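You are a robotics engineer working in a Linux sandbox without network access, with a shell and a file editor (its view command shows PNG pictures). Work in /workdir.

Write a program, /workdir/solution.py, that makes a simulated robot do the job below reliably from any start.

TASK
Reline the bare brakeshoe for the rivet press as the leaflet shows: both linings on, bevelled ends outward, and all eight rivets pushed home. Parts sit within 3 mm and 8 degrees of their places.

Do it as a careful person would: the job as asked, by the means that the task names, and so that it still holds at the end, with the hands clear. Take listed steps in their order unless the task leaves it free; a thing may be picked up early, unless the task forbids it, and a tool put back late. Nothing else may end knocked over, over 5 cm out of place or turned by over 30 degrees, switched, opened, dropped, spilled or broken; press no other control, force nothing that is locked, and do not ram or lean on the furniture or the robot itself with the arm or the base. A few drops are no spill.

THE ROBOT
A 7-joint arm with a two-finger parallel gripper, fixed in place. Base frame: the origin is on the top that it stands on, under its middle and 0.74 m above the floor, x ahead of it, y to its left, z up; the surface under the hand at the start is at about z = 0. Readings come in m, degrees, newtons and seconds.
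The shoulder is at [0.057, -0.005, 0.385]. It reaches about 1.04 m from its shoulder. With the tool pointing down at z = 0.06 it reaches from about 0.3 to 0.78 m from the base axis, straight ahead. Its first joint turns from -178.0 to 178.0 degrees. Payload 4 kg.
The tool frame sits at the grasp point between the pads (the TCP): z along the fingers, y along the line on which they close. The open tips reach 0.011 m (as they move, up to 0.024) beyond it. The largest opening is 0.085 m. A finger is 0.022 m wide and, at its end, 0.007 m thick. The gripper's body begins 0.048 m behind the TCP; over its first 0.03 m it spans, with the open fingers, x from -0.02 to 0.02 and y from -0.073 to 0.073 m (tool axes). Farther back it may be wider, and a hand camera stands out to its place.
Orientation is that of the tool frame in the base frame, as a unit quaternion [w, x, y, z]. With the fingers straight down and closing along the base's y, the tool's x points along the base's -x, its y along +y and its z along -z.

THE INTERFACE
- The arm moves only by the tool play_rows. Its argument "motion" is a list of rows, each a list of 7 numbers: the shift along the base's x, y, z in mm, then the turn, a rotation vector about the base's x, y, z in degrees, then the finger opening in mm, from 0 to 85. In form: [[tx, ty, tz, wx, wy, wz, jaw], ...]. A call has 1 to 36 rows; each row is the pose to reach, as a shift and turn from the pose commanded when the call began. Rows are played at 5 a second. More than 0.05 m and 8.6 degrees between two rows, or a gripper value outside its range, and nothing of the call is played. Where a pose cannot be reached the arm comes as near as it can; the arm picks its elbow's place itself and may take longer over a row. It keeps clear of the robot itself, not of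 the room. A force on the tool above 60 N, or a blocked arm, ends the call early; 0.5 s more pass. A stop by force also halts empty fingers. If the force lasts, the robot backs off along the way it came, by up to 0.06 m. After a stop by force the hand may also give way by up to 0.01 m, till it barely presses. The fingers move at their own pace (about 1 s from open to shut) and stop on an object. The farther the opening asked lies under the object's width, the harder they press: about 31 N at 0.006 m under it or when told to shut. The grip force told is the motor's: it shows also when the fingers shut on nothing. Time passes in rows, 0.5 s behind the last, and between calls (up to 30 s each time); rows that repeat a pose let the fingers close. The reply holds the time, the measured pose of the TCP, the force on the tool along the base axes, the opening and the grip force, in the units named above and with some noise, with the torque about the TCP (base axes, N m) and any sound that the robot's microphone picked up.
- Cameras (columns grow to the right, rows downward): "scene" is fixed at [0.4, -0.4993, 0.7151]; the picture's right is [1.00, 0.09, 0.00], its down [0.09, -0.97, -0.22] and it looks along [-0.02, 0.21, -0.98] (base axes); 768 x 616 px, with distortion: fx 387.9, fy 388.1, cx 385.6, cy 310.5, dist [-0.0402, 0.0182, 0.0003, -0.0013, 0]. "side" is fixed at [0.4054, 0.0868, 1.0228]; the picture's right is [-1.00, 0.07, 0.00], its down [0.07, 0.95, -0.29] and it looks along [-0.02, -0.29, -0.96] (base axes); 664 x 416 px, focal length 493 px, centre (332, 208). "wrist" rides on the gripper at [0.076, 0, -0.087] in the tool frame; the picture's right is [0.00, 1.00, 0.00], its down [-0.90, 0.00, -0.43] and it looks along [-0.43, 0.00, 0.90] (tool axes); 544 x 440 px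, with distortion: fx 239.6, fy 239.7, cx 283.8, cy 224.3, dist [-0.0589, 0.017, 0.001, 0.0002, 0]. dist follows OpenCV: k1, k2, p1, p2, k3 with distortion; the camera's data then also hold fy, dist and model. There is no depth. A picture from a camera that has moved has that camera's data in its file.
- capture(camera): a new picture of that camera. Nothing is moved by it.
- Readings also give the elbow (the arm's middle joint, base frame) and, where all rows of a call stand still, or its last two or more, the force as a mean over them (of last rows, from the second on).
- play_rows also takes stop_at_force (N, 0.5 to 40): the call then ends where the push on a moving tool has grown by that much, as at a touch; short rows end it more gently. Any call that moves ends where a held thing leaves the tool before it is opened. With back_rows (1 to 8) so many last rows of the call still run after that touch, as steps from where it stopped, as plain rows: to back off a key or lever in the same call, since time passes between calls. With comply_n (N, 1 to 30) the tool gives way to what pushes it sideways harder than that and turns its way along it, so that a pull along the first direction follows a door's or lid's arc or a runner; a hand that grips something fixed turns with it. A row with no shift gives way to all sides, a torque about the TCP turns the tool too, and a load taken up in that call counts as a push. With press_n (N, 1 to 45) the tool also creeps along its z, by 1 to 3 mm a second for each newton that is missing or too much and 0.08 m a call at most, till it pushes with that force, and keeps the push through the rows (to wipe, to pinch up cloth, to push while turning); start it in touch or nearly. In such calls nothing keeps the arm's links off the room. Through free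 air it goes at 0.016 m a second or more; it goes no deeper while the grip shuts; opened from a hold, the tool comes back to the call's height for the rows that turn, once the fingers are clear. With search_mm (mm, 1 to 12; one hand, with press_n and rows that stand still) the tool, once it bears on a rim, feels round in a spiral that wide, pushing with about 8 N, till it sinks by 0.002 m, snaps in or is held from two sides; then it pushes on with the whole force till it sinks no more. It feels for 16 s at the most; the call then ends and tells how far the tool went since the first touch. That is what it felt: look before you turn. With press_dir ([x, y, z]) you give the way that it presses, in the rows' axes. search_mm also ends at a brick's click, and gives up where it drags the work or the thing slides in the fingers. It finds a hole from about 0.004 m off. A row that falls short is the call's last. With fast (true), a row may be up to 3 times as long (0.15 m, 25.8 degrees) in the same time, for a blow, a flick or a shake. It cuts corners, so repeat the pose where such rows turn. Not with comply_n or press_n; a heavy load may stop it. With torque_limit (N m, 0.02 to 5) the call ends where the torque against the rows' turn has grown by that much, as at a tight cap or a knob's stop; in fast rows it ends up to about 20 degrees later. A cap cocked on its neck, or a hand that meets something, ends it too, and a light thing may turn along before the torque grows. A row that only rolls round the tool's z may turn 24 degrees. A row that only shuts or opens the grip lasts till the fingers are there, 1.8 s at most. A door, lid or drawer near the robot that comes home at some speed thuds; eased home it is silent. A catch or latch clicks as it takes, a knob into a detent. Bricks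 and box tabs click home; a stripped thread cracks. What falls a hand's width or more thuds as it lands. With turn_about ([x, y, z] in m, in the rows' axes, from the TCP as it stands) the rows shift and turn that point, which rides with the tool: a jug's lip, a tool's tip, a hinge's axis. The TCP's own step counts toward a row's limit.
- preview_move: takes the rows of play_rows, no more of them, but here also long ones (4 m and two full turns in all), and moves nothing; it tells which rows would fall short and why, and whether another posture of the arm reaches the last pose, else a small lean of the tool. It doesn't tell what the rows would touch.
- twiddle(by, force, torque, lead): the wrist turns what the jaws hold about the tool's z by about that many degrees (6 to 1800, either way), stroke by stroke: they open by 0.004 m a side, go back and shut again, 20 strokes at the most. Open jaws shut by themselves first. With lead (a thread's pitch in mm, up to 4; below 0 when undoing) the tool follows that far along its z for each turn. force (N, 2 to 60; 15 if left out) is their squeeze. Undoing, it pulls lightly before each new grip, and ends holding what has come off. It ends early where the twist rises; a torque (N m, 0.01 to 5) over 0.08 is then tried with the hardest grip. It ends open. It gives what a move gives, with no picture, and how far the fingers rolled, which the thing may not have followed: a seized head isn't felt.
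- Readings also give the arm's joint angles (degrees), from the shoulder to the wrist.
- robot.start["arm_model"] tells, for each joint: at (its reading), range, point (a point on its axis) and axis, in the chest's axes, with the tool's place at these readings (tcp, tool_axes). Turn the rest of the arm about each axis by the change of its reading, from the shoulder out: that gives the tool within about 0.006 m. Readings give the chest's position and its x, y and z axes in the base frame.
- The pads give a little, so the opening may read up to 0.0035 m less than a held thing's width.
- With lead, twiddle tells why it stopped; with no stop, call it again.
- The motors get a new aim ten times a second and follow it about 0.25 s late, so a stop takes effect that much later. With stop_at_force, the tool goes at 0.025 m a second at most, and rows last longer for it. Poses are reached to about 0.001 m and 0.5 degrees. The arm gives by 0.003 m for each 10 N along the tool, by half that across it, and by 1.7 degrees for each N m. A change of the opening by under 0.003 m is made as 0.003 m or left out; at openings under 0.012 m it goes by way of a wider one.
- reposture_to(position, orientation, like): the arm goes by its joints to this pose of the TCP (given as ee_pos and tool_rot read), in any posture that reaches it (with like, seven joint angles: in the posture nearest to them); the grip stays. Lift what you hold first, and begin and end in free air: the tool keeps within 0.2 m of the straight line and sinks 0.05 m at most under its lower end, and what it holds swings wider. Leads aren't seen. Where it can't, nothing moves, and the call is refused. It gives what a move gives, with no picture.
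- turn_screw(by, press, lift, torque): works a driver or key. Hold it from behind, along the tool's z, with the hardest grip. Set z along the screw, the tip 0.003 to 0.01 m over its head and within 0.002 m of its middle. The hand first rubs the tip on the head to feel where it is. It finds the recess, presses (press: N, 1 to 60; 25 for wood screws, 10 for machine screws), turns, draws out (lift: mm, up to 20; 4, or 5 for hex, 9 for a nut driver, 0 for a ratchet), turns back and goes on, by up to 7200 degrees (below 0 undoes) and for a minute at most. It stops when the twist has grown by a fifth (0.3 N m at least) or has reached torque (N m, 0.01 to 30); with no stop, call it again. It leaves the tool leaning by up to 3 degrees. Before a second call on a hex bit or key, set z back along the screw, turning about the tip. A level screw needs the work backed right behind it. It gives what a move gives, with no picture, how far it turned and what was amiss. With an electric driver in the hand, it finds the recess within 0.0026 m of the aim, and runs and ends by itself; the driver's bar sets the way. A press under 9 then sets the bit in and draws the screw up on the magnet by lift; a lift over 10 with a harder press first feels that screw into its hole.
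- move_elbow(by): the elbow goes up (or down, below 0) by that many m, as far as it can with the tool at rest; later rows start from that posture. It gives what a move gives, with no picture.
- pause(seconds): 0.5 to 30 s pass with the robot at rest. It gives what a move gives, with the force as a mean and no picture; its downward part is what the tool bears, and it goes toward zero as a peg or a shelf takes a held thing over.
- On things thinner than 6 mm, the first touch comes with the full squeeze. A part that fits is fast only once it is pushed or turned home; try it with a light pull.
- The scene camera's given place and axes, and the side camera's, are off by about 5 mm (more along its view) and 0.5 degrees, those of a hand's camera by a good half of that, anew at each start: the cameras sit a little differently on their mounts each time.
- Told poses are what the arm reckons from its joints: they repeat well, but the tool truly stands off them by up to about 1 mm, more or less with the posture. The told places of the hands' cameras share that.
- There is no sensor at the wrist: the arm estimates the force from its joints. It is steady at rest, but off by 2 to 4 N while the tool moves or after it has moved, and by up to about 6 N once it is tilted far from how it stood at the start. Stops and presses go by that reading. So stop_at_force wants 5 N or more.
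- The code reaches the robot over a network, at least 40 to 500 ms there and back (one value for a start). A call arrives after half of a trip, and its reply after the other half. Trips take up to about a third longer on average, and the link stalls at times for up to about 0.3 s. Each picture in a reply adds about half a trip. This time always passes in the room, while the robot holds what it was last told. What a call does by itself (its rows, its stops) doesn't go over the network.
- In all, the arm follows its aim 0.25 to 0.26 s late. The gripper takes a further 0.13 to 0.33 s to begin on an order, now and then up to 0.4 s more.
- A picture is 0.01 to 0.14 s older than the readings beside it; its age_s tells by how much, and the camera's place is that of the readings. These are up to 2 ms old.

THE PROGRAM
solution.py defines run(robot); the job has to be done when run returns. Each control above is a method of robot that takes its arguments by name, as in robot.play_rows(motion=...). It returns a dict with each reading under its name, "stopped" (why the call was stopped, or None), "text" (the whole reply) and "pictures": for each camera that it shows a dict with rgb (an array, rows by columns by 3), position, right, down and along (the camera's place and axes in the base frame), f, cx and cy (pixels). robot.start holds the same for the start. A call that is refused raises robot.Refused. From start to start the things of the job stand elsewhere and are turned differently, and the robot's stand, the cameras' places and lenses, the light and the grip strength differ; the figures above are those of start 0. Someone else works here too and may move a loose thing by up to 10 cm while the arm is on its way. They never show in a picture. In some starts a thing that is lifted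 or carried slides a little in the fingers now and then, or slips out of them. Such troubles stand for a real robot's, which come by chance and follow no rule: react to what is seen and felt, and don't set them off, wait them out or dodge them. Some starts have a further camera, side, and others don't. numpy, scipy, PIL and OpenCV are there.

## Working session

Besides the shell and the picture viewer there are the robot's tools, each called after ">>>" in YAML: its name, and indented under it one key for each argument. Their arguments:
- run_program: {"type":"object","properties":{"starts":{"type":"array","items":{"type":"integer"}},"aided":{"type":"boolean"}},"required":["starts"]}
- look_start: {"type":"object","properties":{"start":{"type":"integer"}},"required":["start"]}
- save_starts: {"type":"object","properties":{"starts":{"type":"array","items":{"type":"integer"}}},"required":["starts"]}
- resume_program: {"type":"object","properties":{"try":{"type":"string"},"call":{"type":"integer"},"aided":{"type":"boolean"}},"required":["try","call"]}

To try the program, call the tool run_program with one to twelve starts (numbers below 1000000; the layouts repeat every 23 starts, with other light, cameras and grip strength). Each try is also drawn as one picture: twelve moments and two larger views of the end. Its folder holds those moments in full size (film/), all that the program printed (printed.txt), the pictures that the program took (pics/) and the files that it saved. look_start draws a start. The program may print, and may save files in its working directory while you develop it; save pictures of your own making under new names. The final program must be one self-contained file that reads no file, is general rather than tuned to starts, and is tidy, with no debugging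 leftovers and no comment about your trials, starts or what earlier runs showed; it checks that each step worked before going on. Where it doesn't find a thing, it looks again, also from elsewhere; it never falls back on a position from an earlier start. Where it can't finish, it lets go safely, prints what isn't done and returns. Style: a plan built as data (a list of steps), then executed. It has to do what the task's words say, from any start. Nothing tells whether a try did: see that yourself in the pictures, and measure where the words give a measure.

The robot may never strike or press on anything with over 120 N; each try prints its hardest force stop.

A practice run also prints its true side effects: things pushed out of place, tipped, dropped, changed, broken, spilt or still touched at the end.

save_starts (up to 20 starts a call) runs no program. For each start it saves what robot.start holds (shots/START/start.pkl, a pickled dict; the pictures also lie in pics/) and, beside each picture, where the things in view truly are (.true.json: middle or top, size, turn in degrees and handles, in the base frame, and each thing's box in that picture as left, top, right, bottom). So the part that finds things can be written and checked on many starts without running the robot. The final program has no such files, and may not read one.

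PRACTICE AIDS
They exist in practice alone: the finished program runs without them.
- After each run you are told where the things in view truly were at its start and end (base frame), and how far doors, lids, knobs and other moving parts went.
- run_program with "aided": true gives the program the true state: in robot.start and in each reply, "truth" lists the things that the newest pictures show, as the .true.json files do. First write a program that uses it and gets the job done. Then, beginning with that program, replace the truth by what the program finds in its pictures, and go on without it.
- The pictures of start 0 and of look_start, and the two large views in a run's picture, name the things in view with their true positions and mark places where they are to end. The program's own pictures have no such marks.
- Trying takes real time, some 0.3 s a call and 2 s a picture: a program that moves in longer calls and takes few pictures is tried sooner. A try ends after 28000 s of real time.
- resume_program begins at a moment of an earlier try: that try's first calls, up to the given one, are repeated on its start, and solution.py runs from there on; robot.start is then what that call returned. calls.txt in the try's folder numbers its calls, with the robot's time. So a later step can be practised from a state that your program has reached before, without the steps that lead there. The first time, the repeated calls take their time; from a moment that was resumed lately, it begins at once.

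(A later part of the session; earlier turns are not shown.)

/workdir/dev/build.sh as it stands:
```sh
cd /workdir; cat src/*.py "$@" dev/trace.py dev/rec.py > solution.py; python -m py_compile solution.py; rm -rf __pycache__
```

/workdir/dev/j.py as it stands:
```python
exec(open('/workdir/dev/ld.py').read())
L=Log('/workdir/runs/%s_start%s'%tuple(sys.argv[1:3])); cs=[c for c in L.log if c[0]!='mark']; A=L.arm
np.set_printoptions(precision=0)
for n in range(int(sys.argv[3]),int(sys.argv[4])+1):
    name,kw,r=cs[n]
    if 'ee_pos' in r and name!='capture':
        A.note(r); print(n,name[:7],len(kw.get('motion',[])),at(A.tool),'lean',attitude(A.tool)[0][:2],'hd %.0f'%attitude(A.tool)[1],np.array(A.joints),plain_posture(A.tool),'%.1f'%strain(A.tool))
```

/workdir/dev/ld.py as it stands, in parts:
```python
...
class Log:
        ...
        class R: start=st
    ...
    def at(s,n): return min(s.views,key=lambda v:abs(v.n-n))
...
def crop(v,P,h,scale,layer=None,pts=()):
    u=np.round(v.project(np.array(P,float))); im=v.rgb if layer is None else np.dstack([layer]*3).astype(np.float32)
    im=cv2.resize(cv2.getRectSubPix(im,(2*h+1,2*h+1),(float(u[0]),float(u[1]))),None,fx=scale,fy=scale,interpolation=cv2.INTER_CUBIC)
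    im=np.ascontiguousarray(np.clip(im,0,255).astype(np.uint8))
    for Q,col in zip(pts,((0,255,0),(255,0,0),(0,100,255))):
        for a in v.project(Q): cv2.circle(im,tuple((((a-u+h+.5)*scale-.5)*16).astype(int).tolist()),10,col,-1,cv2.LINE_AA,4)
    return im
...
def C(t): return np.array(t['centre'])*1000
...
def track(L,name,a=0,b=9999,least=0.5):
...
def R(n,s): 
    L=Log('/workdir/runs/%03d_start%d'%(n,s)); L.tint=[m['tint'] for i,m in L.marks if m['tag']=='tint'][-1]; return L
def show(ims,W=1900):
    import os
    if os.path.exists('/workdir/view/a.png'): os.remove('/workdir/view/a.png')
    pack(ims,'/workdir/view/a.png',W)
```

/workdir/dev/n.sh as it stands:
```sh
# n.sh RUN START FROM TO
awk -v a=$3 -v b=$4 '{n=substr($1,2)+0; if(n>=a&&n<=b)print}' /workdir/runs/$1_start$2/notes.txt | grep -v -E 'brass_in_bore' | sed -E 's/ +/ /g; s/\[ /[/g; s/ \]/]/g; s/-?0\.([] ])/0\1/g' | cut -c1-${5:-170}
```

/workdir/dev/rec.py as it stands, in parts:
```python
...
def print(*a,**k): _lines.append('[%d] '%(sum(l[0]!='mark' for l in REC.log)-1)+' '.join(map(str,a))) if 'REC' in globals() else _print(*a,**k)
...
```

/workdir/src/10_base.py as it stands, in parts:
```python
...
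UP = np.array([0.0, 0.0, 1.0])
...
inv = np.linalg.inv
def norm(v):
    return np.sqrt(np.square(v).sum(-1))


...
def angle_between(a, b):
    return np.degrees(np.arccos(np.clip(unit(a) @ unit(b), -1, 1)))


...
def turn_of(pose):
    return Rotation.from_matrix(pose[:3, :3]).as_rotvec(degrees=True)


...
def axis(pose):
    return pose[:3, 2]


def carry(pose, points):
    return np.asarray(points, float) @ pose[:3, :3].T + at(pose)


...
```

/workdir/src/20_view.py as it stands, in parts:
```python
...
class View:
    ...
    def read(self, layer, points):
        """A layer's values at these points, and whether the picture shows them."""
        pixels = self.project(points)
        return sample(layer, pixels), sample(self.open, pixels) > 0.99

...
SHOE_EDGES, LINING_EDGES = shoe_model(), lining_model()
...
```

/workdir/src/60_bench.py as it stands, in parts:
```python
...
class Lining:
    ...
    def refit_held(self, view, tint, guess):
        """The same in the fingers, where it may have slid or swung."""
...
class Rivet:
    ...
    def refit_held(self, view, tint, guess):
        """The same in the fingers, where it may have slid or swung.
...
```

>>> resume_program:
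  try: "014_start30"
  call: 327

```text
start 30: the program ran to its end; ended at 565 s after 4 calls; force stops 0; side effects: none; picture: runs/023_start30/film.png
truly, at the start (base frame, m): brake lining middle [0.219, 0.626, 0.019], turned -134.0 degrees; lining rivet middle [0.331, 0.535, 0.024], turned -52.0 degrees; lining rivet middle [0.346, 0.601, 0.024], turned -128.0 degrees; lining rivet middle [0.414, 0.546, 0.024], turned -112.0 degrees; lining rivet middle [0.384, 0.59, 0.024], turned -81.0 degrees; brake lining middle [0.23, 0.016, 0.023], turned -90.0 degrees; lining rivet middle [0.393, 0.038, 0.024], turned 166.0 degrees; lining rivet middle [0.374, -0.065, 0.024], turned 79.0 degrees; lining rivet middle [0.329, -0.094, 0.005], turned -151.0 degrees; lining rivet middle [0.262, -0.079, 0.024], turned 87.0 degrees; lining leaflet middle [0.565, 0.234, 0.133], turned -88.0 degrees; bare brakeshoe middle [0.265, 0.28, 0.054], turned -90.0 degrees; lining board middle [0.305, 0.28, 0.011], turned -90.0 degrees
truly, at the end (base frame, m): brake lining middle [0.265, 0.343, 0.081], turned 90.0 degrees; lining rivet middle [0.25, 0.313, 0.088], turned -56.0 degrees; lining rivet middle [0.28, 0.313, 0.088], turned -126.0 degrees; lining rivet middle [0.28, 0.37, 0.064], turned -103.0 degrees; lining rivet middle [0.25, 0.37, 0.064], turned -79.0 degrees; brake lining middle [0.265, 0.217, 0.081], turned -90.0 degrees; lining rivet middle [0.25, 0.191, 0.064], turned -103.0 degrees; lining rivet middle [0.28, 0.247, 0.088], turned 79.0 degrees; lining rivet middle [0.377, 0.279, 0.024], turned -107.0 degrees; lining rivet middle [0.25, 0.247, 0.088], turned 78.0 degrees; bare brakeshoe middle [0.265, 0.28, 0.054], turned -90.0 degrees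; lining board middle [0.305, 0.28, 0.011], turned -90.0 degrees; lining leaflet middle [0.565, 0.234, 0.133], turned -88.0 degrees
[  68.   68.   26.   74.  175.  -74. -143.]
[  68.   68.   26.   74.  175.  -74. -143.]
[ 54.  14.  -1. 131.   3.  13.  26.]
```

```bash
cd /workdir && grep -n -B3 -A1 'shifted' runs/014_start27/notes.txt | cut -c1-160; cat > dev/t23.py <<'E'
exec(open('/workdir/dev/ld.py').read())
for d in sorted(glob.glob('runs/01[34]_*')):
    L=R(int(d[5:8]),int(d.split('start')[1]))
    for n,m in L.marks:
        if m['tag']=='riv' and m['who']=='refit_held':
            v=L.at(n); g=m['guess']; sl=angle_between(axis(g),at(v.camera)-at(g))
            if sl<32:
                p,ok=Rivet(g).refit_held(v,L.tint,g); t=min([t for t in v.truth if 'rivet' in t['name']],key=lambda t:norm(C(t)-at(g)))
                print(d,n,round(sl),ok,carry(inv(p),C(t)),at(inv(g)@p),turn_of(inv(g)@p),t['tilt'],angle_between(axis(p),UP).round())
E
OMP_NUM_THREADS=1 python dev/t23.py; sh dev/build.sh
```

```text
83-[166] pick_up>touch True left 2.5
84-[168] pick_up>grip 0 gap 12.1
85-[172] inspect_load>refit_held [-0. -0. -0.] [0. 0. 0.] False
86:[172] insert rivet 4 left: the rivet has shifted in the fingers
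87-[174] travel>raise_elbow [-13.  64. -46. 122.  14.  -0.  72.] [ 15.  51.  -5. 123.  86. -36.  -9.]
runs/014_start27 172 6 True [  0.97   0.57 -10.69] [-0.32 -0.24  0.  ] [-0.4  0.  -0. ] 2 0.0
```

>>> run_program:
  starts: [46,52,54,55,57,58,59,60,61,64,67,68]
  aided: true

```text
start 46: the program ran to its end; ended at 616 s after 419 calls; force stops 0; side effects: none; picture: runs/024_start46/film.png
truly, at the start (base frame, m): brake lining middle [0.614, -0.159, 0.017], turned -129.0 degrees; lining rivet middle [0.674, -0.388, 0.024], turned 78.0 degrees; lining rivet middle [0.67, -0.344, 0.024], turned 144.0 degrees; lining rivet middle [0.636, -0.388, 0.024], turned 35.0 degrees; lining rivet middle [0.63, -0.417, 0.024], turned -113.0 degrees; brake lining middle [0.116, -0.23, 0.023], turned 180.0 degrees; lining rivet middle [0.083, -0.392, 0.024], turned -156.0 degrees; lining rivet middle [0.053, -0.421, 0.024], turned -154.0 degrees; lining rivet middle [0.03, -0.26, 0.024], turned -104.0 degrees; lining rivet middle [0.093, -0.327, 0.024], turned 99.0 degrees; bare brakeshoe middle [0.38, -0.265, 0.054], turned 180.0 degrees; lining leaflet middle [0.402, -0.577, 0.133], turned 179.0 degrees; lining board middle [0.38, -0.305, 0.011], turned 180.0 degrees
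truly, at the end (base frame, m): brake lining middle [0.443, -0.265, 0.081], turned 0.0 degrees; lining rivet middle [0.413, -0.28, 0.088], turned 57.0 degrees; lining rivet middle [0.47, -0.28, 0.064], turned 119.0 degrees; lining rivet middle [0.47, -0.25, 0.064], turned 61.0 degrees; lining rivet middle [0.413, -0.25, 0.088], turned -102.0 degrees; brake lining middle [0.317, -0.265, 0.081], turned -180.0 degrees; lining rivet middle [0.29, -0.25, 0.064], turned 167.0 degrees; lining rivet middle [0.348, -0.28, 0.088], turned -168.0 degrees; lining rivet middle [0.348, -0.25, 0.088], turned -124.0 degrees; lining rivet middle [0.29, -0.28, 0.064], turned 141.0 degrees; bare brakeshoe middle [0.38, -0.265, 0.054], turned -180.0 degrees; lining leaflet middle [0.402, -0.577, 0.133], turned 179.0 degrees; lining board middle [0.38, -0.305, 0.011], turned 180.0 degrees

start 52: the program ran to its end; ended at 452 s after 285 calls; force stops 0; side effects: none; picture: runs/024_start52/film.png
truly, at the start (base frame, m): brake lining middle [0.156, 0.605, 0.017], turned -89.0 degrees; lining rivet middle [0.273, 0.568, 0.024], turned 134.0 degrees; lining rivet middle [0.367, 0.623, 0.024], turned -172.0 degrees; lining rivet middle [0.306, 0.607, 0.024], turned -47.0 degrees; lining rivet middle [0.453, 0.522, 0.012], turned -158.0 degrees; brake lining middle [0.23, 0.016, 0.023], turned -90.0 degrees; lining rivet middle [0.364, 0.002, 0.024], turned 134.0 degrees; lining rivet middle [0.328, -0.051, 0.024], turned 127.0 degrees; lining rivet middle [0.423, -0.062, 0.024], turned -133.0 degrees; lining rivet middle [0.4, -0.013, 0.024], turned 167.0 degrees
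truly, at the end (base frame, m): brake lining middle [0.265, 0.343, 0.081], turned 90.0 degrees; lining rivet middle [0.28, 0.313, 0.088], turned 125.0 degrees; lining rivet middle [0.28, 0.37, 0.064], turned 171.0 degrees; lining rivet middle [0.25, 0.313, 0.088], turned -33.0 degrees; lining rivet middle [0.25, 0.37, 0.064], turned -129.0 degrees; brake lining middle [0.266, 0.217, 0.081], turned -90.0 degrees; lining rivet middle [0.28, 0.191, 0.065], turned 103.0 degrees; lining rivet middle [0.28, 0.248, 0.088], turned 136.0 degrees; lining rivet middle [0.25, 0.248, 0.088], turned -77.0 degrees; lining rivet middle [0.25, 0.191, 0.064], turned -129.0 degrees

start 54: the program ran to its end; ended at 495 s after 284 calls; force stops 0; side effects: none; picture: runs/024_start54/film.png
truly, at the start (base frame, m): brake lining middle [0.213, 0.626, 0.023], turned 30.0 degrees; lining rivet middle [0.401, 0.619, 0.024], turned -51.0 degrees; lining rivet middle [0.305, 0.68, 0.024], turned 93.0 degrees; lining rivet middle [0.443, 0.663, 0.024], turned 85.0 degrees; lining rivet middle [0.351, 0.669, 0.024], turned 58.0 degrees; brake lining middle [0.236, 0.098, 0.023], turned 93.0 degrees; lining rivet middle [0.387, 0.067, 0.024], turned 99.0 degrees; lining rivet middle [0.454, 0.019, 0.012], turned -20.0 degrees; lining rivet middle [0.363, -0.016, 0.024], turned 150.0 degrees; lining rivet middle [0.319, -0.002, 0.024], turned 149.0 degrees; lining leaflet middle [0.576, 0.338, 0.133], turned -89.0 degrees; lining board middle [0.305, 0.33, 0.011], turned -90.0 degrees; bare brakeshoe middle [0.265, 0.33, 0.054], turned -90.0 degrees; blue shorts middle [0.296, -0.174, 0.033], its own corners (two of the hem, then the upper outer ends) [[0.287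, -0.226, 0.001], [0.404, -0.221, 0.001], [0.418, -0.113, 0.003], [0.269, -0.086, 0.003]], the middle of its top edge [0.374, -0.157, 0.001], 18% lying open
truly, at the end (base frame, m): brake lining middle [0.264, 0.393, 0.081], turned 90.0 degrees; lining rivet middle [0.25, 0.363, 0.088], turned -33.0 degrees; lining rivet middle [0.28, 0.42, 0.064], turned 77.0 degrees; lining rivet middle [0.25, 0.42, 0.064], turned 77.0 degrees; lining rivet middle [0.28, 0.363, 0.088], turned 33.0 degrees; brake lining middle [0.265, 0.267, 0.081], turned -90.0 degrees; lining rivet middle [0.28, 0.298, 0.088], turned 101.0 degrees; lining rivet middle [0.28, 0.241, 0.064], turned -50.0 degrees; lining rivet middle [0.25, 0.241, 0.064], turned 129.0 degrees; lining rivet middle [0.25, 0.298, 0.088], turned -169.0 degrees; lining leaflet middle [0.576, 0.338, 0.133], turned -89.0 degrees; lining board middle [0.305, 0.33, 0.011], turned -90.0 degrees; bare brakeshoe middle [0.265, 0.33, 0.054], turned -90.0 degrees; blue shorts middle [0.296, -0.174, 0.033], its own corners (two of the hem, then the upper outer ends) [[0.287, -0.226, 0.001], [0.404, -0.221, 0.001], [0.418, -0.113, 0.003], [0.269, -0.086, 0.003]], the middle of its top edge [0.374, -0.157, 0.001], 18% lying open

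start 55: the program ran to its end; ended at 414 s after 283 calls; force stops 0; side effects: none; picture: runs/024_start55/film.png
truly, at the start (base frame, m): brake lining middle [0.157, 0.611, 0.021], turned -109.0 degrees; lining rivet middle [0.297, 0.611, 0.024], turned 17.0 degrees; lining rivet middle [0.381, 0.697, 0.012], turned -90.0 degrees; lining rivet middle [0.316, 0.671, 0.024], turned 19.0 degrees; lining rivet middle [0.429, 0.57, 0.024], turned -7.0 degrees; brake lining middle [0.23, 0.066, 0.023], turned -90.0 degrees; lining rivet middle [0.358, 0.022, 0.024], turned -66.0 degrees; lining rivet middle [0.327, -0.004, 0.024], turned -75.0 degrees; lining rivet middle [0.39, 0.063, 0.024], turned 17.0 degrees; lining rivet middle [0.424, 0.013, 0.024], turned -93.0 degrees; bare brakeshoe middle [0.265, 0.33, 0.054], turned -90.0 degrees; lining board middle [0.305, 0.33, 0.011], turned -90.0 degrees
truly, at the end (base frame, m): brake lining middle [0.264, 0.393, 0.081], turned 90.0 degrees; lining rivet middle [0.28, 0.363, 0.088], turned -12.0 degrees; lining rivet middle [0.25, 0.42, 0.064], turned -103.0 degrees; lining rivet middle [0.28, 0.42, 0.064], turned 9.0 degrees; lining rivet middle [0.25, 0.363, 0.088], turned 11.0 degrees; brake lining middle [0.265, 0.267, 0.081], turned -90.0 degrees; lining rivet middle [0.28, 0.241, 0.064], turned -51.0 degrees; lining rivet middle [0.25, 0.298, 0.088], turned -78.0 degrees; lining rivet middle [0.25, 0.241, 0.064], turned -9.0 degrees; lining rivet middle [0.28, 0.298, 0.088], turned -101.0 degrees; bare brakeshoe middle [0.265, 0.33, 0.054], turned -90.0 degrees; lining board middle [0.305, 0.33, 0.011], turned -90.0 degrees

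start 57: the program ran to its end; ended at 443 s after 290 calls; force stops 0; side effects: none; picture: runs/024_start57/film.png
truly, at the start (base frame, m): brake lining middle [0.557, 0.324, 0.017], turned 104.0 degrees; lining rivet middle [0.622, 0.165, 0.024], turned -55.0 degrees; lining rivet middle [0.701, 0.063, 0.012], turned 28.0 degrees; lining rivet middle [0.713, 0.161, 0.024], turned -78.0 degrees; lining rivet middle [0.66, 0.171, 0.024], turned -112.0 degrees; brake lining middle [0.173, -0.131, 0.023], turned -128.0 degrees; lining rivet middle [0.235, -0.28, 0.024], turned 176.0 degrees; lining rivet middle [0.347, -0.271, 0.024], turned -25.0 degrees; lining rivet middle [0.118, -0.244, 0.012], turned -26.0 degrees; lining rivet middle [0.273, -0.339, 0.024], turned -58.0 degrees; bare brakeshoe middle [0.385, 0.011, 0.054], turned -135.0 degrees; lining board middle [0.414, -0.018, 0.011], turned -135.0 degrees; lining leaflet middle [0.591, -0.21, 0.133], turned -136.0 degrees
truly, at the end (base frame, m): brake lining middle [0.43, 0.056, 0.081], turned 45.0 degrees; lining rivet middle [0.419, 0.023, 0.088], turned -34.0 degrees; lining rivet middle [0.438, 0.085, 0.064], turned 32.0 degrees; lining rivet middle [0.398, 0.044, 0.088], turned -57.0 degrees; lining rivet middle [0.459, 0.063, 0.064], turned -122.0 degrees; brake lining middle [0.341, -0.034, 0.081], turned -135.0 degrees; lining rivet middle [0.373, -0.023, 0.088], turned -170.0 degrees; lining rivet middle [0.352, -0.002, 0.088], turned -18.0 degrees; lining rivet middle [0.333, -0.064, 0.064], turned 31.0 degrees; lining rivet middle [0.312, -0.042, 0.064], turned 31.0 degrees; bare brakeshoe middle [0.385, 0.011, 0.054], turned -135.0 degrees; lining board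 middle [0.414, -0.018, 0.011], turned -135.0 degrees; lining leaflet middle [0.591, -0.21, 0.133], turned -136.0 degrees

start 58: the program ran to its end; ended at 644 s after 374 calls; force stops 0; side effects: none; picture: runs/024_start58/film.png
truly, at the start (base frame, m): brake lining middle [0.153, 0.561, 0.017], turned 117.0 degrees; lining rivet middle [0.379, 0.602, 0.024], turned 141.0 degrees; lining rivet middle [0.272, 0.603, 0.024], turned -152.0 degrees; lining rivet middle [0.357, 0.651, 0.005], turned 169.0 degrees; lining rivet middle [0.334, 0.603, 0.024], turned 145.0 degrees; brake lining middle [0.23, 0.016, 0.023], turned -90.0 degrees; lining rivet middle [0.405, 0.039, 0.024], turned -47.0 degrees; lining rivet middle [0.335, 0.021, 0.024], turned 158.0 degrees; lining rivet middle [0.404, -0.057, 0.024], turned 146.0 degrees; lining rivet middle [0.331, -0.07, 0.024], turned -178.0 degrees; lining leaflet middle [0.567, 0.293, 0.133], turned -90.0 degrees; lining board middle [0.305, 0.28, 0.011], turned -90.0 degrees; bare brakeshoe middle [0.265, 0.28, 0.054], turned -90.0 degrees
truly, at the end (base frame, m): brake lining middle [0.265, 0.343, 0.081], turned 90.0 degrees; lining rivet middle [0.28, 0.313, 0.088], turned 124.0 degrees; lining rivet middle [0.28, 0.37, 0.064], turned -151.0 degrees; lining rivet middle [0.25, 0.37, 0.064], turned -151.0 degrees; lining rivet middle [0.25, 0.313, 0.088], turned 170.0 degrees; brake lining middle [0.265, 0.217, 0.081], turned -90.0 degrees; lining rivet middle [0.25, 0.191, 0.064], turned -105.0 degrees; lining rivet middle [0.28, 0.191, 0.064], turned 177.0 degrees; lining rivet middle [0.25, 0.247, 0.088], turned 168.0 degrees; lining leaflet middle [0.567, 0.293, 0.133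], turned -90.0 degrees; lining board middle [0.305, 0.28, 0.011], turned -90.0 degrees; bare brakeshoe middle [0.265, 0.28, 0.054], turned -90.0 degrees

start 59: the program ran to its end; ended at 814 s after 442 calls; force stops 1, the hardest at 60 N; side effects: none; picture: runs/024_start59/film.png
truly, at the start (base frame, m): brake lining middle [0.515, 0.273, 0.017], turned -46.0 degrees; lining rivet middle [0.63, 0.228, 0.024], turned 23.0 degrees; lining rivet middle [0.652, 0.064, 0.024], turned 169.0 degrees; lining rivet middle [0.676, 0.088, 0.024], turned 165.0 degrees; lining rivet middle [0.658, 0.213, 0.024], turned -47.0 degrees; brake lining middle [0.188, -0.135, 0.023], turned 51.0 degrees; lining rivet middle [0.189, -0.274, 0.024], turned 157.0 degrees; lining rivet middle [0.216, -0.296, 0.024], turned -127.0 degrees; lining rivet middle [0.334, -0.286, 0.024], turned 91.0 degrees; lining rivet middle [0.255, -0.309, 0.024], turned -2.0 degrees; bare brakeshoe middle [0.385, 0.011, 0.054], turned -135.0 degrees; lining leaflet middle [0.594, -0.217, 0.133], turned -134.0 degrees; lining board middle [0.414, -0.018, 0.011], turned -135.0 degrees
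truly, at the end (base frame, m): brake lining middle [0.429, 0.055, 0.081], turned 45.0 degrees; lining rivet middle [0.397, 0.044, 0.088], turned 10.0 degrees; lining rivet middle [0.459, 0.063, 0.064], turned -174.0 degrees; lining rivet middle [0.418, 0.023, 0.088], turned 138.0 degrees; lining rivet middle [0.438, 0.084, 0.064], turned -75.0 degrees; brake lining middle [0.578, 0.045, 0.025], turned 44.0 degrees; lining rivet middle [0.189, -0.274, 0.024], turned 157.0 degrees; lining rivet middle [0.216, -0.296, 0.024], turned -127.0 degrees; lining rivet middle [0.334, -0.286, 0.024], turned 91.0 degrees; lining rivet middle [0.255, -0.309, 0.024], turned -2.0 degrees; bare brakeshoe middle [0.385, 0.011, 0.054], turned -135.0 degrees; lining leaflet middle [0.594, -0.217, 0.133], turned -134.0 degrees; lining board middle [0.414, -0.018, 0.011], turned -135.0 degrees

start 60: the program ran to its end; ended at 608 s after 334 calls; force stops 0; side effects: none; picture: runs/024_start60/film.png
truly, at the start (base frame, m): brake lining middle [0.144, 0.568, 0.017], turned 9.0 degrees; lining rivet middle [0.276, 0.676, 0.024], turned -119.0 degrees; lining rivet middle [0.435, 0.649, 0.024], turned 167.0 degrees; lining rivet middle [0.344, 0.677, 0.024], turned -139.0 degrees; lining rivet middle [0.389, 0.635, 0.024], turned -122.0 degrees; brake lining middle [0.23, 0.066, 0.023], turned -90.0 degrees; lining rivet middle [0.45, 0.07, 0.012], turned -78.0 degrees; lining rivet middle [0.417, 0.093, 0.024], turned -90.0 degrees; lining rivet middle [0.407, 0.017, 0.024], turned 89.0 degrees; lining rivet middle [0.349, 0.006, 0.024], turned -2.0 degrees; bare brakeshoe middle [0.265, 0.33, 0.054], turned -90.0 degrees; lining board middle [0.305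, 0.33, 0.011], turned -90.0 degrees
truly, at the end (base frame, m): brake lining middle [0.265, 0.393, 0.081], turned 90.0 degrees; lining rivet middle [0.25, 0.363, 0.088], turned -130.0 degrees; lining rivet middle [0.25, 0.42, 0.064], turned 171.0 degrees; lining rivet middle [0.28, 0.363, 0.088], turned -168.0 degrees; lining rivet middle [0.28, 0.42, 0.064], turned -151.0 degrees; brake lining middle [0.265, 0.267, 0.081], turned -90.0 degrees; lining rivet middle [0.28, 0.24, 0.064], turned -129.0 degrees; lining rivet middle [0.28, 0.297, 0.088], turned -124.0 degrees; lining rivet middle [0.25, 0.24, 0.064], turned 95.0 degrees; lining rivet middle [0.25, 0.297, 0.088], turned -11.0 degrees; bare brakeshoe middle [0.265, 0.33, 0.054], turned -90.0 degrees; lining board middle [0.305, 0.33, 0.011], turned -90.0 degrees

start 61: the program ran to its end; ended at 669 s after 392 calls; force stops 0; side effects: none; picture: runs/024_start61/film.png
truly, at the start (base frame, m): brake lining middle [0.196, 0.502, 0.018], turned -167.0 degrees; lining rivet middle [0.388, 0.515, 0.024], turned -157.0 degrees; lining rivet middle [0.451, 0.575, 0.012], turned 121.0 degrees; lining rivet middle [0.406, 0.556, 0.024], turned -143.0 degrees; lining rivet middle [0.326, 0.536, 0.024], turned 106.0 degrees; brake lining middle [0.23, 0.016, 0.023], turned -90.0 degrees; lining rivet middle [0.379, 0.033, 0.024], turned 55.0 degrees; lining rivet middle [0.358, -0.041, 0.024], turned 59.0 degrees; lining rivet middle [0.365, -0.076, 0.024], turned -64.0 degrees; lining rivet middle [0.426, -0.013, 0.024], turned 165.0 degrees; bare brakeshoe middle [0.265, 0.28, 0.054], turned -90.0 degrees
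truly, at the end (base frame, m): brake lining middle [0.264, 0.343, 0.081], turned 90.0 degrees; lining rivet middle [0.28, 0.37, 0.064], turned -171.0 degrees; lining rivet middle [0.25, 0.37, 0.064], turned 151.0 degrees; lining rivet middle [0.25, 0.313, 0.088], turned -124.0 degrees; lining rivet middle [0.28, 0.313, 0.088], turned 78.0 degrees; brake lining middle [0.265, 0.217, 0.081], turned -90.0 degrees; lining rivet middle [0.28, 0.247, 0.088], turned 54.0 degrees; lining rivet middle [0.25, 0.248, 0.088], turned 51.0 degrees; lining rivet middle [0.25, 0.19, 0.064], turned -77.0 degrees; lining rivet middle [0.28, 0.19, 0.064], turned 151.0 degrees; bare brakeshoe middle [0.265, 0.28, 0.054], turned -90.0 degrees

start 64: the program ran to its end; ended at 486 s after 308 calls; force stops 0; side effects: none; picture: runs/024_start64/film.png
truly, at the start (base frame, m): brake lining middle [0.592, 0.298, 0.017], turned -115.0 degrees; lining rivet middle [0.69, 0.211, 0.024], turned 6.0 degrees; lining rivet middle [0.726, 0.162, 0.024], turned 119.0 degrees; lining rivet middle [0.743, 0.1, 0.012], turned -167.0 degrees; lining rivet middle [0.701, 0.078, 0.024], turned 98.0 degrees; brake lining middle [0.174, -0.152, 0.023], turned -135.0 degrees; lining rivet middle [0.121, -0.228, 0.024], turned 158.0 degrees; lining rivet middle [0.303, -0.232, 0.024], turned 62.0 degrees; lining rivet middle [0.188, -0.25, 0.024], turned -163.0 degrees; lining rivet middle [0.24, -0.339, 0.024], turned 35.0 degrees; bare brakeshoe middle [0.385, 0.011, 0.054], turned -135.0 degrees
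truly, at the end (base frame, m): brake lining middle [0.43, 0.055, 0.081], turned 45.0 degrees; lining rivet middle [0.459, 0.063, 0.065], turned -7.0 degrees; lining rivet middle [0.419, 0.023, 0.088], turned 102.0 degrees; lining rivet middle [0.438, 0.084, 0.064], turned -174.0 degrees; lining rivet middle [0.398, 0.044, 0.088], turned 124.0 degrees; brake lining middle [0.341, -0.034, 0.081], turned -135.0 degrees; lining rivet middle [0.373, -0.023, 0.088], turned 168.0 degrees; lining rivet middle [0.352, -0.002, 0.088], turned 81.0 degrees; lining rivet middle [0.333, -0.064, 0.064], turned -148.0 degrees; lining rivet middle [0.312, -0.042, 0.064], turned 116.0 degrees; bare brakeshoe middle [0.385, 0.011, 0.054], turned -135.0 degrees

start 67: the program ran to its end; ended at 637 s after 345 calls; force stops 0; side effects: none; picture: runs/024_start67/film.png
truly, at the start (base frame, m): brake lining middle [0.167, 0.536, 0.018], turned 51.0 degrees; lining rivet middle [0.407, 0.571, 0.024], turned -22.0 degrees; lining rivet middle [0.302, 0.535, 0.024], turned -171.0 degrees; lining rivet middle [0.436, 0.514, 0.024], turned -148.0 degrees; lining rivet middle [0.315, 0.6, 0.024], turned -153.0 degrees; brake lining middle [0.23, 0.016, 0.023], turned -90.0 degrees; lining rivet middle [0.384, 0.053, 0.024], turned -39.0 degrees; lining rivet middle [0.424, -0.027, 0.024], turned 113.0 degrees; lining rivet middle [0.401, -0.084, 0.012], turned -143.0 degrees; lining rivet middle [0.342, -0.038, 0.024], turned 47.0 degrees; bare brakeshoe middle [0.265, 0.28, 0.054], turned -90.0 degrees; lining board middle [0.305, 0.28, 0.011], turned -90.0 degrees; lining leaflet middle [0.581, 0.272, 0.133], turned -90.0 degrees
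truly, at the end (base frame, m): brake lining middle [0.266, 0.343, 0.081], turned 90.0 degrees; lining rivet middle [0.25, 0.313, 0.088], turned 11.0 degrees; lining rivet middle [0.28, 0.37, 0.064], turned -129.0 degrees; lining rivet middle [0.28, 0.313, 0.088], turned -147.0 degrees; lining rivet middle [0.25, 0.37, 0.064], turned -129.0 degrees; brake lining middle [0.265, 0.217, 0.081], turned -90.0 degrees; lining rivet middle [0.25, 0.247, 0.088], turned -56.0 degrees; lining rivet middle [0.25, 0.19, 0.064], turned -169.0 degrees; lining rivet middle [0.28, 0.19, 0.064], turned -103.0 degrees; lining rivet middle [0.28, 0.247, 0.088], turned 57.0 degrees; bare brakeshoe middle [0.265, 0.28, 0.054], turned -90.0 degrees; lining board middle [0.305, 0.28, 0.011], turned -90.0 degrees; lining leaflet middle [0.581, 0.272, 0.133], turned -90.0 degrees

start 68: the program ran to its end; ended at 526 s after 335 calls; force stops 0; side effects: none; picture: runs/024_start68/film.png
truly, at the start (base frame, m): brake lining middle [0.561, 0.284, 0.021], turned 69.0 degrees; lining rivet middle [0.639, 0.076, 0.024], turned 58.0 degrees; lining rivet middle [0.737, 0.155, 0.024], turned -116.0 degrees; lining rivet middle [0.708, 0.142, 0.024], turned -73.0 degrees; lining rivet middle [0.634, 0.155, 0.024], turned 91.0 degrees; brake lining middle [0.174, -0.152, 0.023], turned -135.0 degrees; lining rivet middle [0.268, -0.247, 0.024], turned -124.0 degrees; lining rivet middle [0.279, -0.281, 0.024], turned 175.0 degrees; lining rivet middle [0.135, -0.254, 0.012], turned -154.0 degrees; lining rivet middle [0.174, -0.259, 0.024], turned -70.0 degrees; bare brakeshoe middle [0.385, 0.011, 0.054], turned -135.0 degrees
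truly, at the end (base frame, m): brake lining middle [0.43, 0.055, 0.081], turned 45.0 degrees; lining rivet middle [0.398, 0.044, 0.088], turned 101.0 degrees; lining rivet middle [0.419, 0.023, 0.088], turned -146.0 degrees; lining rivet middle [0.438, 0.085, 0.064], turned 32.0 degrees; lining rivet middle [0.459, 0.063, 0.064], turned 84.0 degrees; brake lining middle [0.341, -0.035, 0.081], turned -135.0 degrees; lining rivet middle [0.312, -0.042, 0.064], turned -36.0 degrees; lining rivet middle [0.352, -0.002, 0.088], turned -170.0 degrees; lining rivet middle [0.333, -0.064, 0.064], turned -54.0 degrees; lining rivet middle [0.373, -0.023, 0.088], turned -56.0 degrees; bare brakeshoe middle [0.385, 0.011, 0.054], turned -135.0 degrees
```

```bash
cd /workdir; OMP_NUM_THREADS=1 python dev/s.py 024 | cut -c1-190
```

```text
--- start46 feels 11111111 unwinds 1 relays 1 misfit ['3.84', '3.45', '0.17', '0.44', '0.59', '0.62']
    [55] lay lining left: stopped in row 4: the held thing left the tool; the commanded pose is now the measured one
    [80] lay lining left: stopped in row 22: the held thing left the tool; the commanded pose is now the measured one
    [109] lay lining left: stopped in row 4: the held thing left the tool; the commanded pose is now the measured one
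    [275] lay lining right: stopped in row 4: the held thing left the tool; the commanded pose is now the measured one
    [419] The shoe is relined.
    truth: rivets [1.2, 1.4, 1.2, 1.4, 0.6, 1.4, 0.6, 1.4] max force 6.0
--- start52 feels 11111111 unwinds 0 relays 0 misfit ['0.64', '0.28', '0.52', '0.78']
    [285] The shoe is relined.
    truth: rivets [1.2, 1.4, 1.2, 1.4, 0.6, 0.4, 0.6, 1.1] max force 6.0
--- start54 feels 11111111 unwinds 0 relays 0 misfit ['0.53', '0.67', '0.55', '1.11']
    [284] The shoe is relined.
    truth: rivets [1.2, 1.4, 1.2, 1.4, 0.6, 0.4, 0.6, 0.4] max force 6.0
--- start55 feels 11111111 unwinds 0 relays 0 misfit ['0.64', '1.11', '0.39', '0.99']
    [283] The shoe is relined.
    truth: rivets [1.2, 1.4, 1.2, 1.4, 0.6, 0.4, 0.6, 0.4] max force 5.0
--- start57 feels 11111111 unwinds 0 relays 0 misfit ['0.38', '0.32', '1.02', '0.83']
    [290] The shoe is relined.
    truth: rivets [1.2, 0.7, 1.0, 1.2, 1.0, 1.0, 1.2, 1.7] max force 5.0
--- start58 feels 11131111 unwinds 0 relays 2 misfit ['0.31', '0.24', '0.51', '0.50']
    [147] insert rivet 4 left: stopped in row 11: the held thing left the tool; the commanded pose is now the measured one
    [374] The shoe is relined.
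    truth: rivets [1.2, 1.4, 1.2, 1.4, 1.2, 0.4, 1.2, 0.4] max force 5.0
--- start59 feels 1111 unwinds 2 relays 2 misfit ['0.16', '0.32', '0.47', '6.27', '6.58', '6.76']
    [82] insert rivet 1 left: stopped in row 7: the held thing left the tool; the commanded pose is now the measured one
    [174] insert rivet 4 left: the rivet is not in the fingers as it should be
    [282]   !! play_rows 538.7 stopped in row 3: the force on the tool passed its limit at 60 N (the readings are from after the stop); the commanded p []
    [282] lay lining right: stopped in row 3: the force on the tool passed its limit at 60 N (the readings are from after the stop); the commanded pose is
    [349] lay lining right: the lining does not lie on its holes
    [375] lay lining right: the lining is not where it was
    [399] lay lining right: the lining is not where it was
    [432] lay lining right: the lining has shifted in the fingers
    [442] Not done: lay lining right, insert rivet 1 right, push rivet 1 right, insert rivet 2 right, push rivet 2 right, insert rivet 3 right, push rivet
    truth: rivets [0.7, 0.7, 0.7, 1.0, 63.8, 122.8, 63.8, 122.8] max force 4.0
--- start60 feels 11111111 unwinds 0 relays 0 misfit ['1.35', '0.59', '0.44', '0.38', '0.30']
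    [194] insert rivet 1 right: the lining is not where it was
    [334] The shoe is relined.
    truth: rivets [1.2, 1.4, 1.2, 1.4, 1.2, 1.4, 1.2, 1.4] max force 5.0
--- start61 feels 11111121 unwinds 0 relays 1 misfit ['0.46', '0.70', '0.35', '0.33', '1.26']
    [214] insert rivet 2 right: stopped in row 6: the held thing left the tool; the commanded pose is now the measured one
    [259] insert rivet 3 right: the lining is not where it was
    [392] The shoe is relined.
    truth: rivets [1.2, 1.4, 1.2, 1.4, 1.2, 1.4, 0.6, 1.4] max force 4.0
--- start64 feels 11111111 unwinds 0 relays 0 misfit ['0.57', '0.38', '0.91', '0.89']
    [163] lay lining right: the lining is not where it was
    [308] The shoe is relined.
    truth: rivets [1.2, 1.3, 1.0, 1.0, 1.0, 1.0, 1.2, 1.7] max force 4.0
--- start67 feels 11111111 unwinds 0 relays 0 misfit ['0.76', '0.81', '0.79', '0.39', '0.55', '1.01']
    [91] push rivet 1 left: the rivet is not home
    [119] push rivet 1 left: the rivet is not home
    [345] The shoe is relined.
    truth: rivets [1.2, 1.4, 1.2, 1.4, 1.2, 1.4, 1.2, 1.4] max force 6.0
--- start68 feels 11111111 unwinds 0 relays 1 misfit ['0.69', '1.38', '0.55', '0.70']
    [117] insert rivet 3 left: the rivet is not where it was
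    [335] The shoe is relined.
    truth: rivets [1.2, 0.7, 1.0, 1.2, 1.0, 1.0, 1.2, 1.7] max force 8.0
```

```bash
cd /workdir && sh dev/n.sh 024 59 268 442 210; python dev/j.py 024 59 274 284
```

```text
[268] == STEP push rivet 4 left t=515
[271] push_rivet>touch True left 10.4
[274] confirm_lining>fit_edges [-0.5 -0.5 0.1] [0.2 -0.1 0.1] sup 0.87
[274] == STEP lay lining right t=525
[275] fetch>choose lining at [64.4 0 81.8] tilt 23 cost 4.1 lam 22 w56 stop None j [-4. 36. 0 135. -5. 8. 54.]
[278] refit>fit_edges [1.8 0.3 0.4] [-0.3 0.4 0] sup 0.69
[280] pick_up>touch False left 0.1
[281] pick_up>grip 44 gap 56.0
[282] !! play_rows 538.7 stopped in row 3: the force on the tool passed its limit at 60 N (the readings are from after the stop); the commanded p []
[282] lay lining right: stopped in row 3: the force on the tool passed its limit at 60 N (the readings are from after the stop); the commanded pose is now the measured one
[283] !! play_rows 539.9 stopped in row 4: the held thing left the tool; the commanded pose is now the measured one []
[286] free_hand>touch True left 5.1
[292] travel>raise_elbow [-50 38. -47. 137. 25. 26. 40] [-23. 29. -10 138. -24. 26. 93.]
[301] recover>survey [40 0]: l[243 -37 35]0 r[317 134 34]0 r[335 97 34]0 r[339 62 34]0 r[245 174 34]0
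[305] travel>raise_elbow [41. 29. 42. 136. -48. 26. -20] [22. 25. 15. 135. -21. 18. -49.]
[314] recover>survey [-33. 80]: l[243 -37 35]0 r[317 134 34]0 r[335 97 34]0 r[339 62 34]0 r[245 174 34]0
[318] travel>raise_elbow [29. 30 47. 127. -35. 46. -35.] [16. 26. 29. 126. -24. 40 -48.]
[321] check_side>fit_lining [-1. 1.3 -5.] [1.7 2. -179.3] sup 0.48
[321] confirm_shoe>fit_edges [0.2 -0.5 0] [0 0 -0.2] sup 0.77
[321] check_side>misfit 73.05 18.92
[321] == STEP lay lining right t=603
[322] !! preview_move None None ["would fall short: row 17, 18 (row 17: the arm would meet the robot's body; short by 0.023 m and 0.0 degrees; another posture of the arm reaches the last pose)"]
[322] fetch>choose lining at [242.7 -36.9 35.4] tilt 0 cost 11.2 lam 46 w56 stop None j [-96. 63. 0 124. -37. 40 5.]
[323] travel>raise_elbow [75. 40 62. 139. -30 19. -118.] [62. 31. 41. 139. 17. 17. -168.]
[324] !! preview_move None None ["would fall short: row 21 (row 21: the arm would meet the robot's body; short by 0.033 m and 0.0 degrees; no clear posture reaches the last pose from here; it does with the tool
[326] untwist>unwind [-94. 14. 3. 131. -5. 13. -28.]
[328] refit>fit_edges [-0.1 -0.3 -1.2] [-0.3 -0.3 -0.1] sup 0.98
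[330] pick_up>touch False left 0.1
[331] pick_up>grip 44 gap 56.0
[336] inspect_load>refit_held [-9.6 0.1 -1.1] [-0.4 -2.5 -0.2] True sup 0.65
[336] confirm_shoe>fit_edges [0.6 -0.1 0] [0 0 -0.2] sup 0.59
[339] inspect_load>refit_held [0 -0.1 0.2] [0.2 -0.2 0.1] True sup 0.67
[341] lower>touch True left 9.5
[349] check_side>fit_lining [-5.3 0 1.9] [0.1 -5.5 -0.3] sup 0.63
[349] confirm_shoe>fit_edges [0.2 0 0] [0 0 -0.2] sup 0.69
[349] check_side>misfit 6.27 3.98
[349] lay lining right: the lining does not lie on its holes
[351] travel>raise_elbow [85. 40 74. 139. -30 27. -115.] [68. 26. 44. 138. 18. 24. -169.]
[363] recover>survey [13. -39.]: l[87 0 86]25 r[317 134 34]0 r[335 97 34]0 r[339 62 34]0 r[245 174 34]0
[370] check_side>fit_lining [-5.4 0.3 2.2] [0 -5.8 -0.2] sup 0.62
[370] confirm_shoe>fit_edges [0.4 0.2 0] [0 0 -0.2] sup 0.68
[370] check_side>misfit 6.58 4.23
[370] == STEP lay lining right t=690
[371] fetch>choose lining at [62.8 0.3 95.8] tilt 17 cost 6.4 lam 25 w56 stop None j [-3. 37. 0 134. 23. 16. 25.]
[372] travel>raise_elbow [-61. 45. -69. 131. 54. 44. 97.] [-37. 26. -29. 132. 13. 26. 141.]
[375] refit>fit_edges [2.4 -0.2 -1.1] [1.4 -3.9 0.3] sup 0.51
[375] lay lining right: the lining is not where it was
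[388] recover>survey [81. 0]: l[86 0 86]25 r[246 173 34]0 r[317 134 34]0 r[335 97 34]0 r[339 62 34]0
[395] check_side>fit_lining [-6.2 0.2 2.8] [-7.3 0 179.8] sup 0.66
[395] confirm_shoe>fit_edges [0.6 -0.1 0] [0 0 -0.1] sup 0.69
[395] check_side>misfit 78.04 14.13
[395] == STEP lay lining right t=730
[396] fetch>choose lining at [62.3 0.2 96.6] tilt 18 cost 9.8 lam 40 w56 stop None j [10 42. 0 118. 19. 41. 18.]
[399] refit>fit_edges [0.6 0 -0.5] [-1.1 0.5 -0.5] sup 0.57
[399] lay lining right: the lining is not where it was
[412] recover>survey [32. 0]: l[87 0 86]26 r[246 173 34]0 r[317 134 34]0 r[335 97 34]0 r[339 62 34]0
[419] check_side>fit_lining [-5.4 0.2 2.3] [0.2 -5.9 -0.1] sup 0.60
[419] confirm_shoe>fit_edges [0.5 0.1 0] [0 0 -0.2] sup 0.72
[419] check_side>misfit 6.76 4.38
[419] == STEP lay lining right t=768
[420] fetch>choose lining at [62.8 0.2 95.9] tilt 17 cost 6.5 lam -17 w56 stop None j [-5. 34. 0 136. 2. 10 -133.]
[424] refit>fit_edges [-0.7 -0.1 0.6] [-0.2 0.6 0] sup 0.63
[426] pick_up>touch False left 0.1
[427] pick_up>grip 44 gap 56.0
[429] travel>raise_elbow [36. 41. 60 136. -64. 39. -62.] [2. 29. 9. 135. -16. 17. -114.]
[432] inspect_load>refit_held [10.1 -0.2 -3.5] [-0.5 5.8 0.2] False sup 0.54
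[432] lay lining right: the lining has shifted in the fingers
[437] free_hand>touch True left 32.6
[442] Not done: lay lining right, insert rivet 1 right, push rivet 1 right, insert rivet 2 right, push rivet 2 right, insert rivet 3 right, push rivet 3 right, insert rivet 4 right, push rivet 4 right, check si
277 play_ro 22 [358. -16. 133.] lean [ 1. -1.] hd 45 [-26.  35. -30. 134.  49.  21.  -0.] [ -4.  31.   0. 135.  -4.  14.  53.] 0.0
279 play_ro 3 [357. -18. 123.] lean [ 1. -1.] hd 45 [-25.  36. -27. 134.  50.  19.  -1.] [ -5.  33.   0. 135.  -7.  12.  57.] 0.0
280 play_ro 9 [357. -17. 105.] lean [ 1. -1.] hd 45 [-20.  38. -21. 135.  55.  14.  -5.] [ -5.  36.   0. 135. -10.   8.  60.] 0.1
281 play_ro 3 [357. -17. 105.] lean [ 1. -1.] hd 45 [-20.  38. -21. 135.  55.  14.  -5.] [ -5.  36.   0. 135. -10.   8.  60.] 0.1
282 play_ro 4 [356. -18. 108.] lean [ 1. -1.] hd 45 [-21.  38. -22. 135.  54.  15.  -4.] [ -5.  35.   0. 135.  -7.   9.  57.] 0.1
283 play_ro 4 [356. -17. 136.] lean [ 1. -1.] hd 45 [-27.  34. -30. 134.  48.  21.   1.] [ -4.  30.   0. 135.  -4.  15.  53.] 0.0
```

```bash
cd /workdir && grep -n 'survey' runs/024_start59/notes.txt | sed -E 's/r\[[^]]*\][0-9]+//g; s/ +/ /g' | head -12; cat > dev/t24.py <<'E'
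exec(open('/workdir/dev/ld.py').read())
L=R(24,59); track(L,'brake lining',270,450)
ims=[]
for n in (336,339,346,349,375,432):
    v=L.at(n); m=[m for i,m in L.marks if m['tag']=='lin' and i>=v.n][0]
    ims.append(crop(v,at(m['pose']),155,2,pts=[carry(m['pose'],LINING_EDGES[:,:3])]))
show(ims)
E
OMP_NUM_THREADS=1 python dev/t24.py
```

```text
9:[34] find_parts>survey [295 60]: l[242 -36 35]0 
11:[48] find_parts>survey [-295 60]: l[-277 -95 28]5 l[242 -36 35]0 
35:[96] recover>survey [-131. 2.]: l[242 -36 35]0 
87:[188] recover>survey [-167. 23.]: l[242 -36 35]0 
101:[221] put_down>survey [ 8. 82.]: l[243 -37 35]0 
112:[253] put_down>survey [-70. 82.]: l[64 0 82]23 l[243 -37 35]0 
134:[301] recover>survey [40. -0.]: l[243 -37 35]0 
136:[314] recover>survey [-33. 80.]: l[243 -37 35]0 
159:[363] recover>survey [ 13. -39.]: l[87 0 86]25 
168:[388] recover>survey [81. 0.]: l[86 0 86]25 
176:[412] recover>survey [32. 0.]: l[87 0 86]26 
282 play_rows brake lining [-62.2   1.4  81. ] 23 45.0
283 play_rows brake lining [243.2 -36.8  23. ] 0 51.0
332 play_rows brake lining [243.2 -36.8  50. ] 0 51.0
334 play_rows brake lining [ 70.  -84.1 132. ] 26 -140.0
335 play_rows brake lining [ 63.6 -84.9 136. ] 23 -135.0
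338 play_rows brake lining [79.2  0.  93. ] 25 -135.0
340 play_rows brake lining [76.4  0.  86. ] 25 -135.0
341 play_rows brake lining [72.8  0.7 80. ] 24 -135.0
342 play_rows brake lining [81.3  0.7 76. ] 26 -135.0
427 play_rows brake lining [82.   1.4 76. ] 26 -135.0
428 play_rows brake lining [ 82.7   0.7 104. ] 26 -135.0
431 play_rows brake lining [ 82.7  85.6 122. ] 36 -135.0
433 play_rows brake lining [ 82.7  85.6 149. ] 36 -135.0
435 play_rows brake lining [-147.1  117.4   84. ] 15 32.0
436 play_rows brake lining [-163.3  112.4   57. ] 13 45.0
437 play_rows brake lining [-162.6  113.1   38. ] 9 45.0
438 play_rows brake lining [-160.5  112.4   25. ] 2 44.0
```

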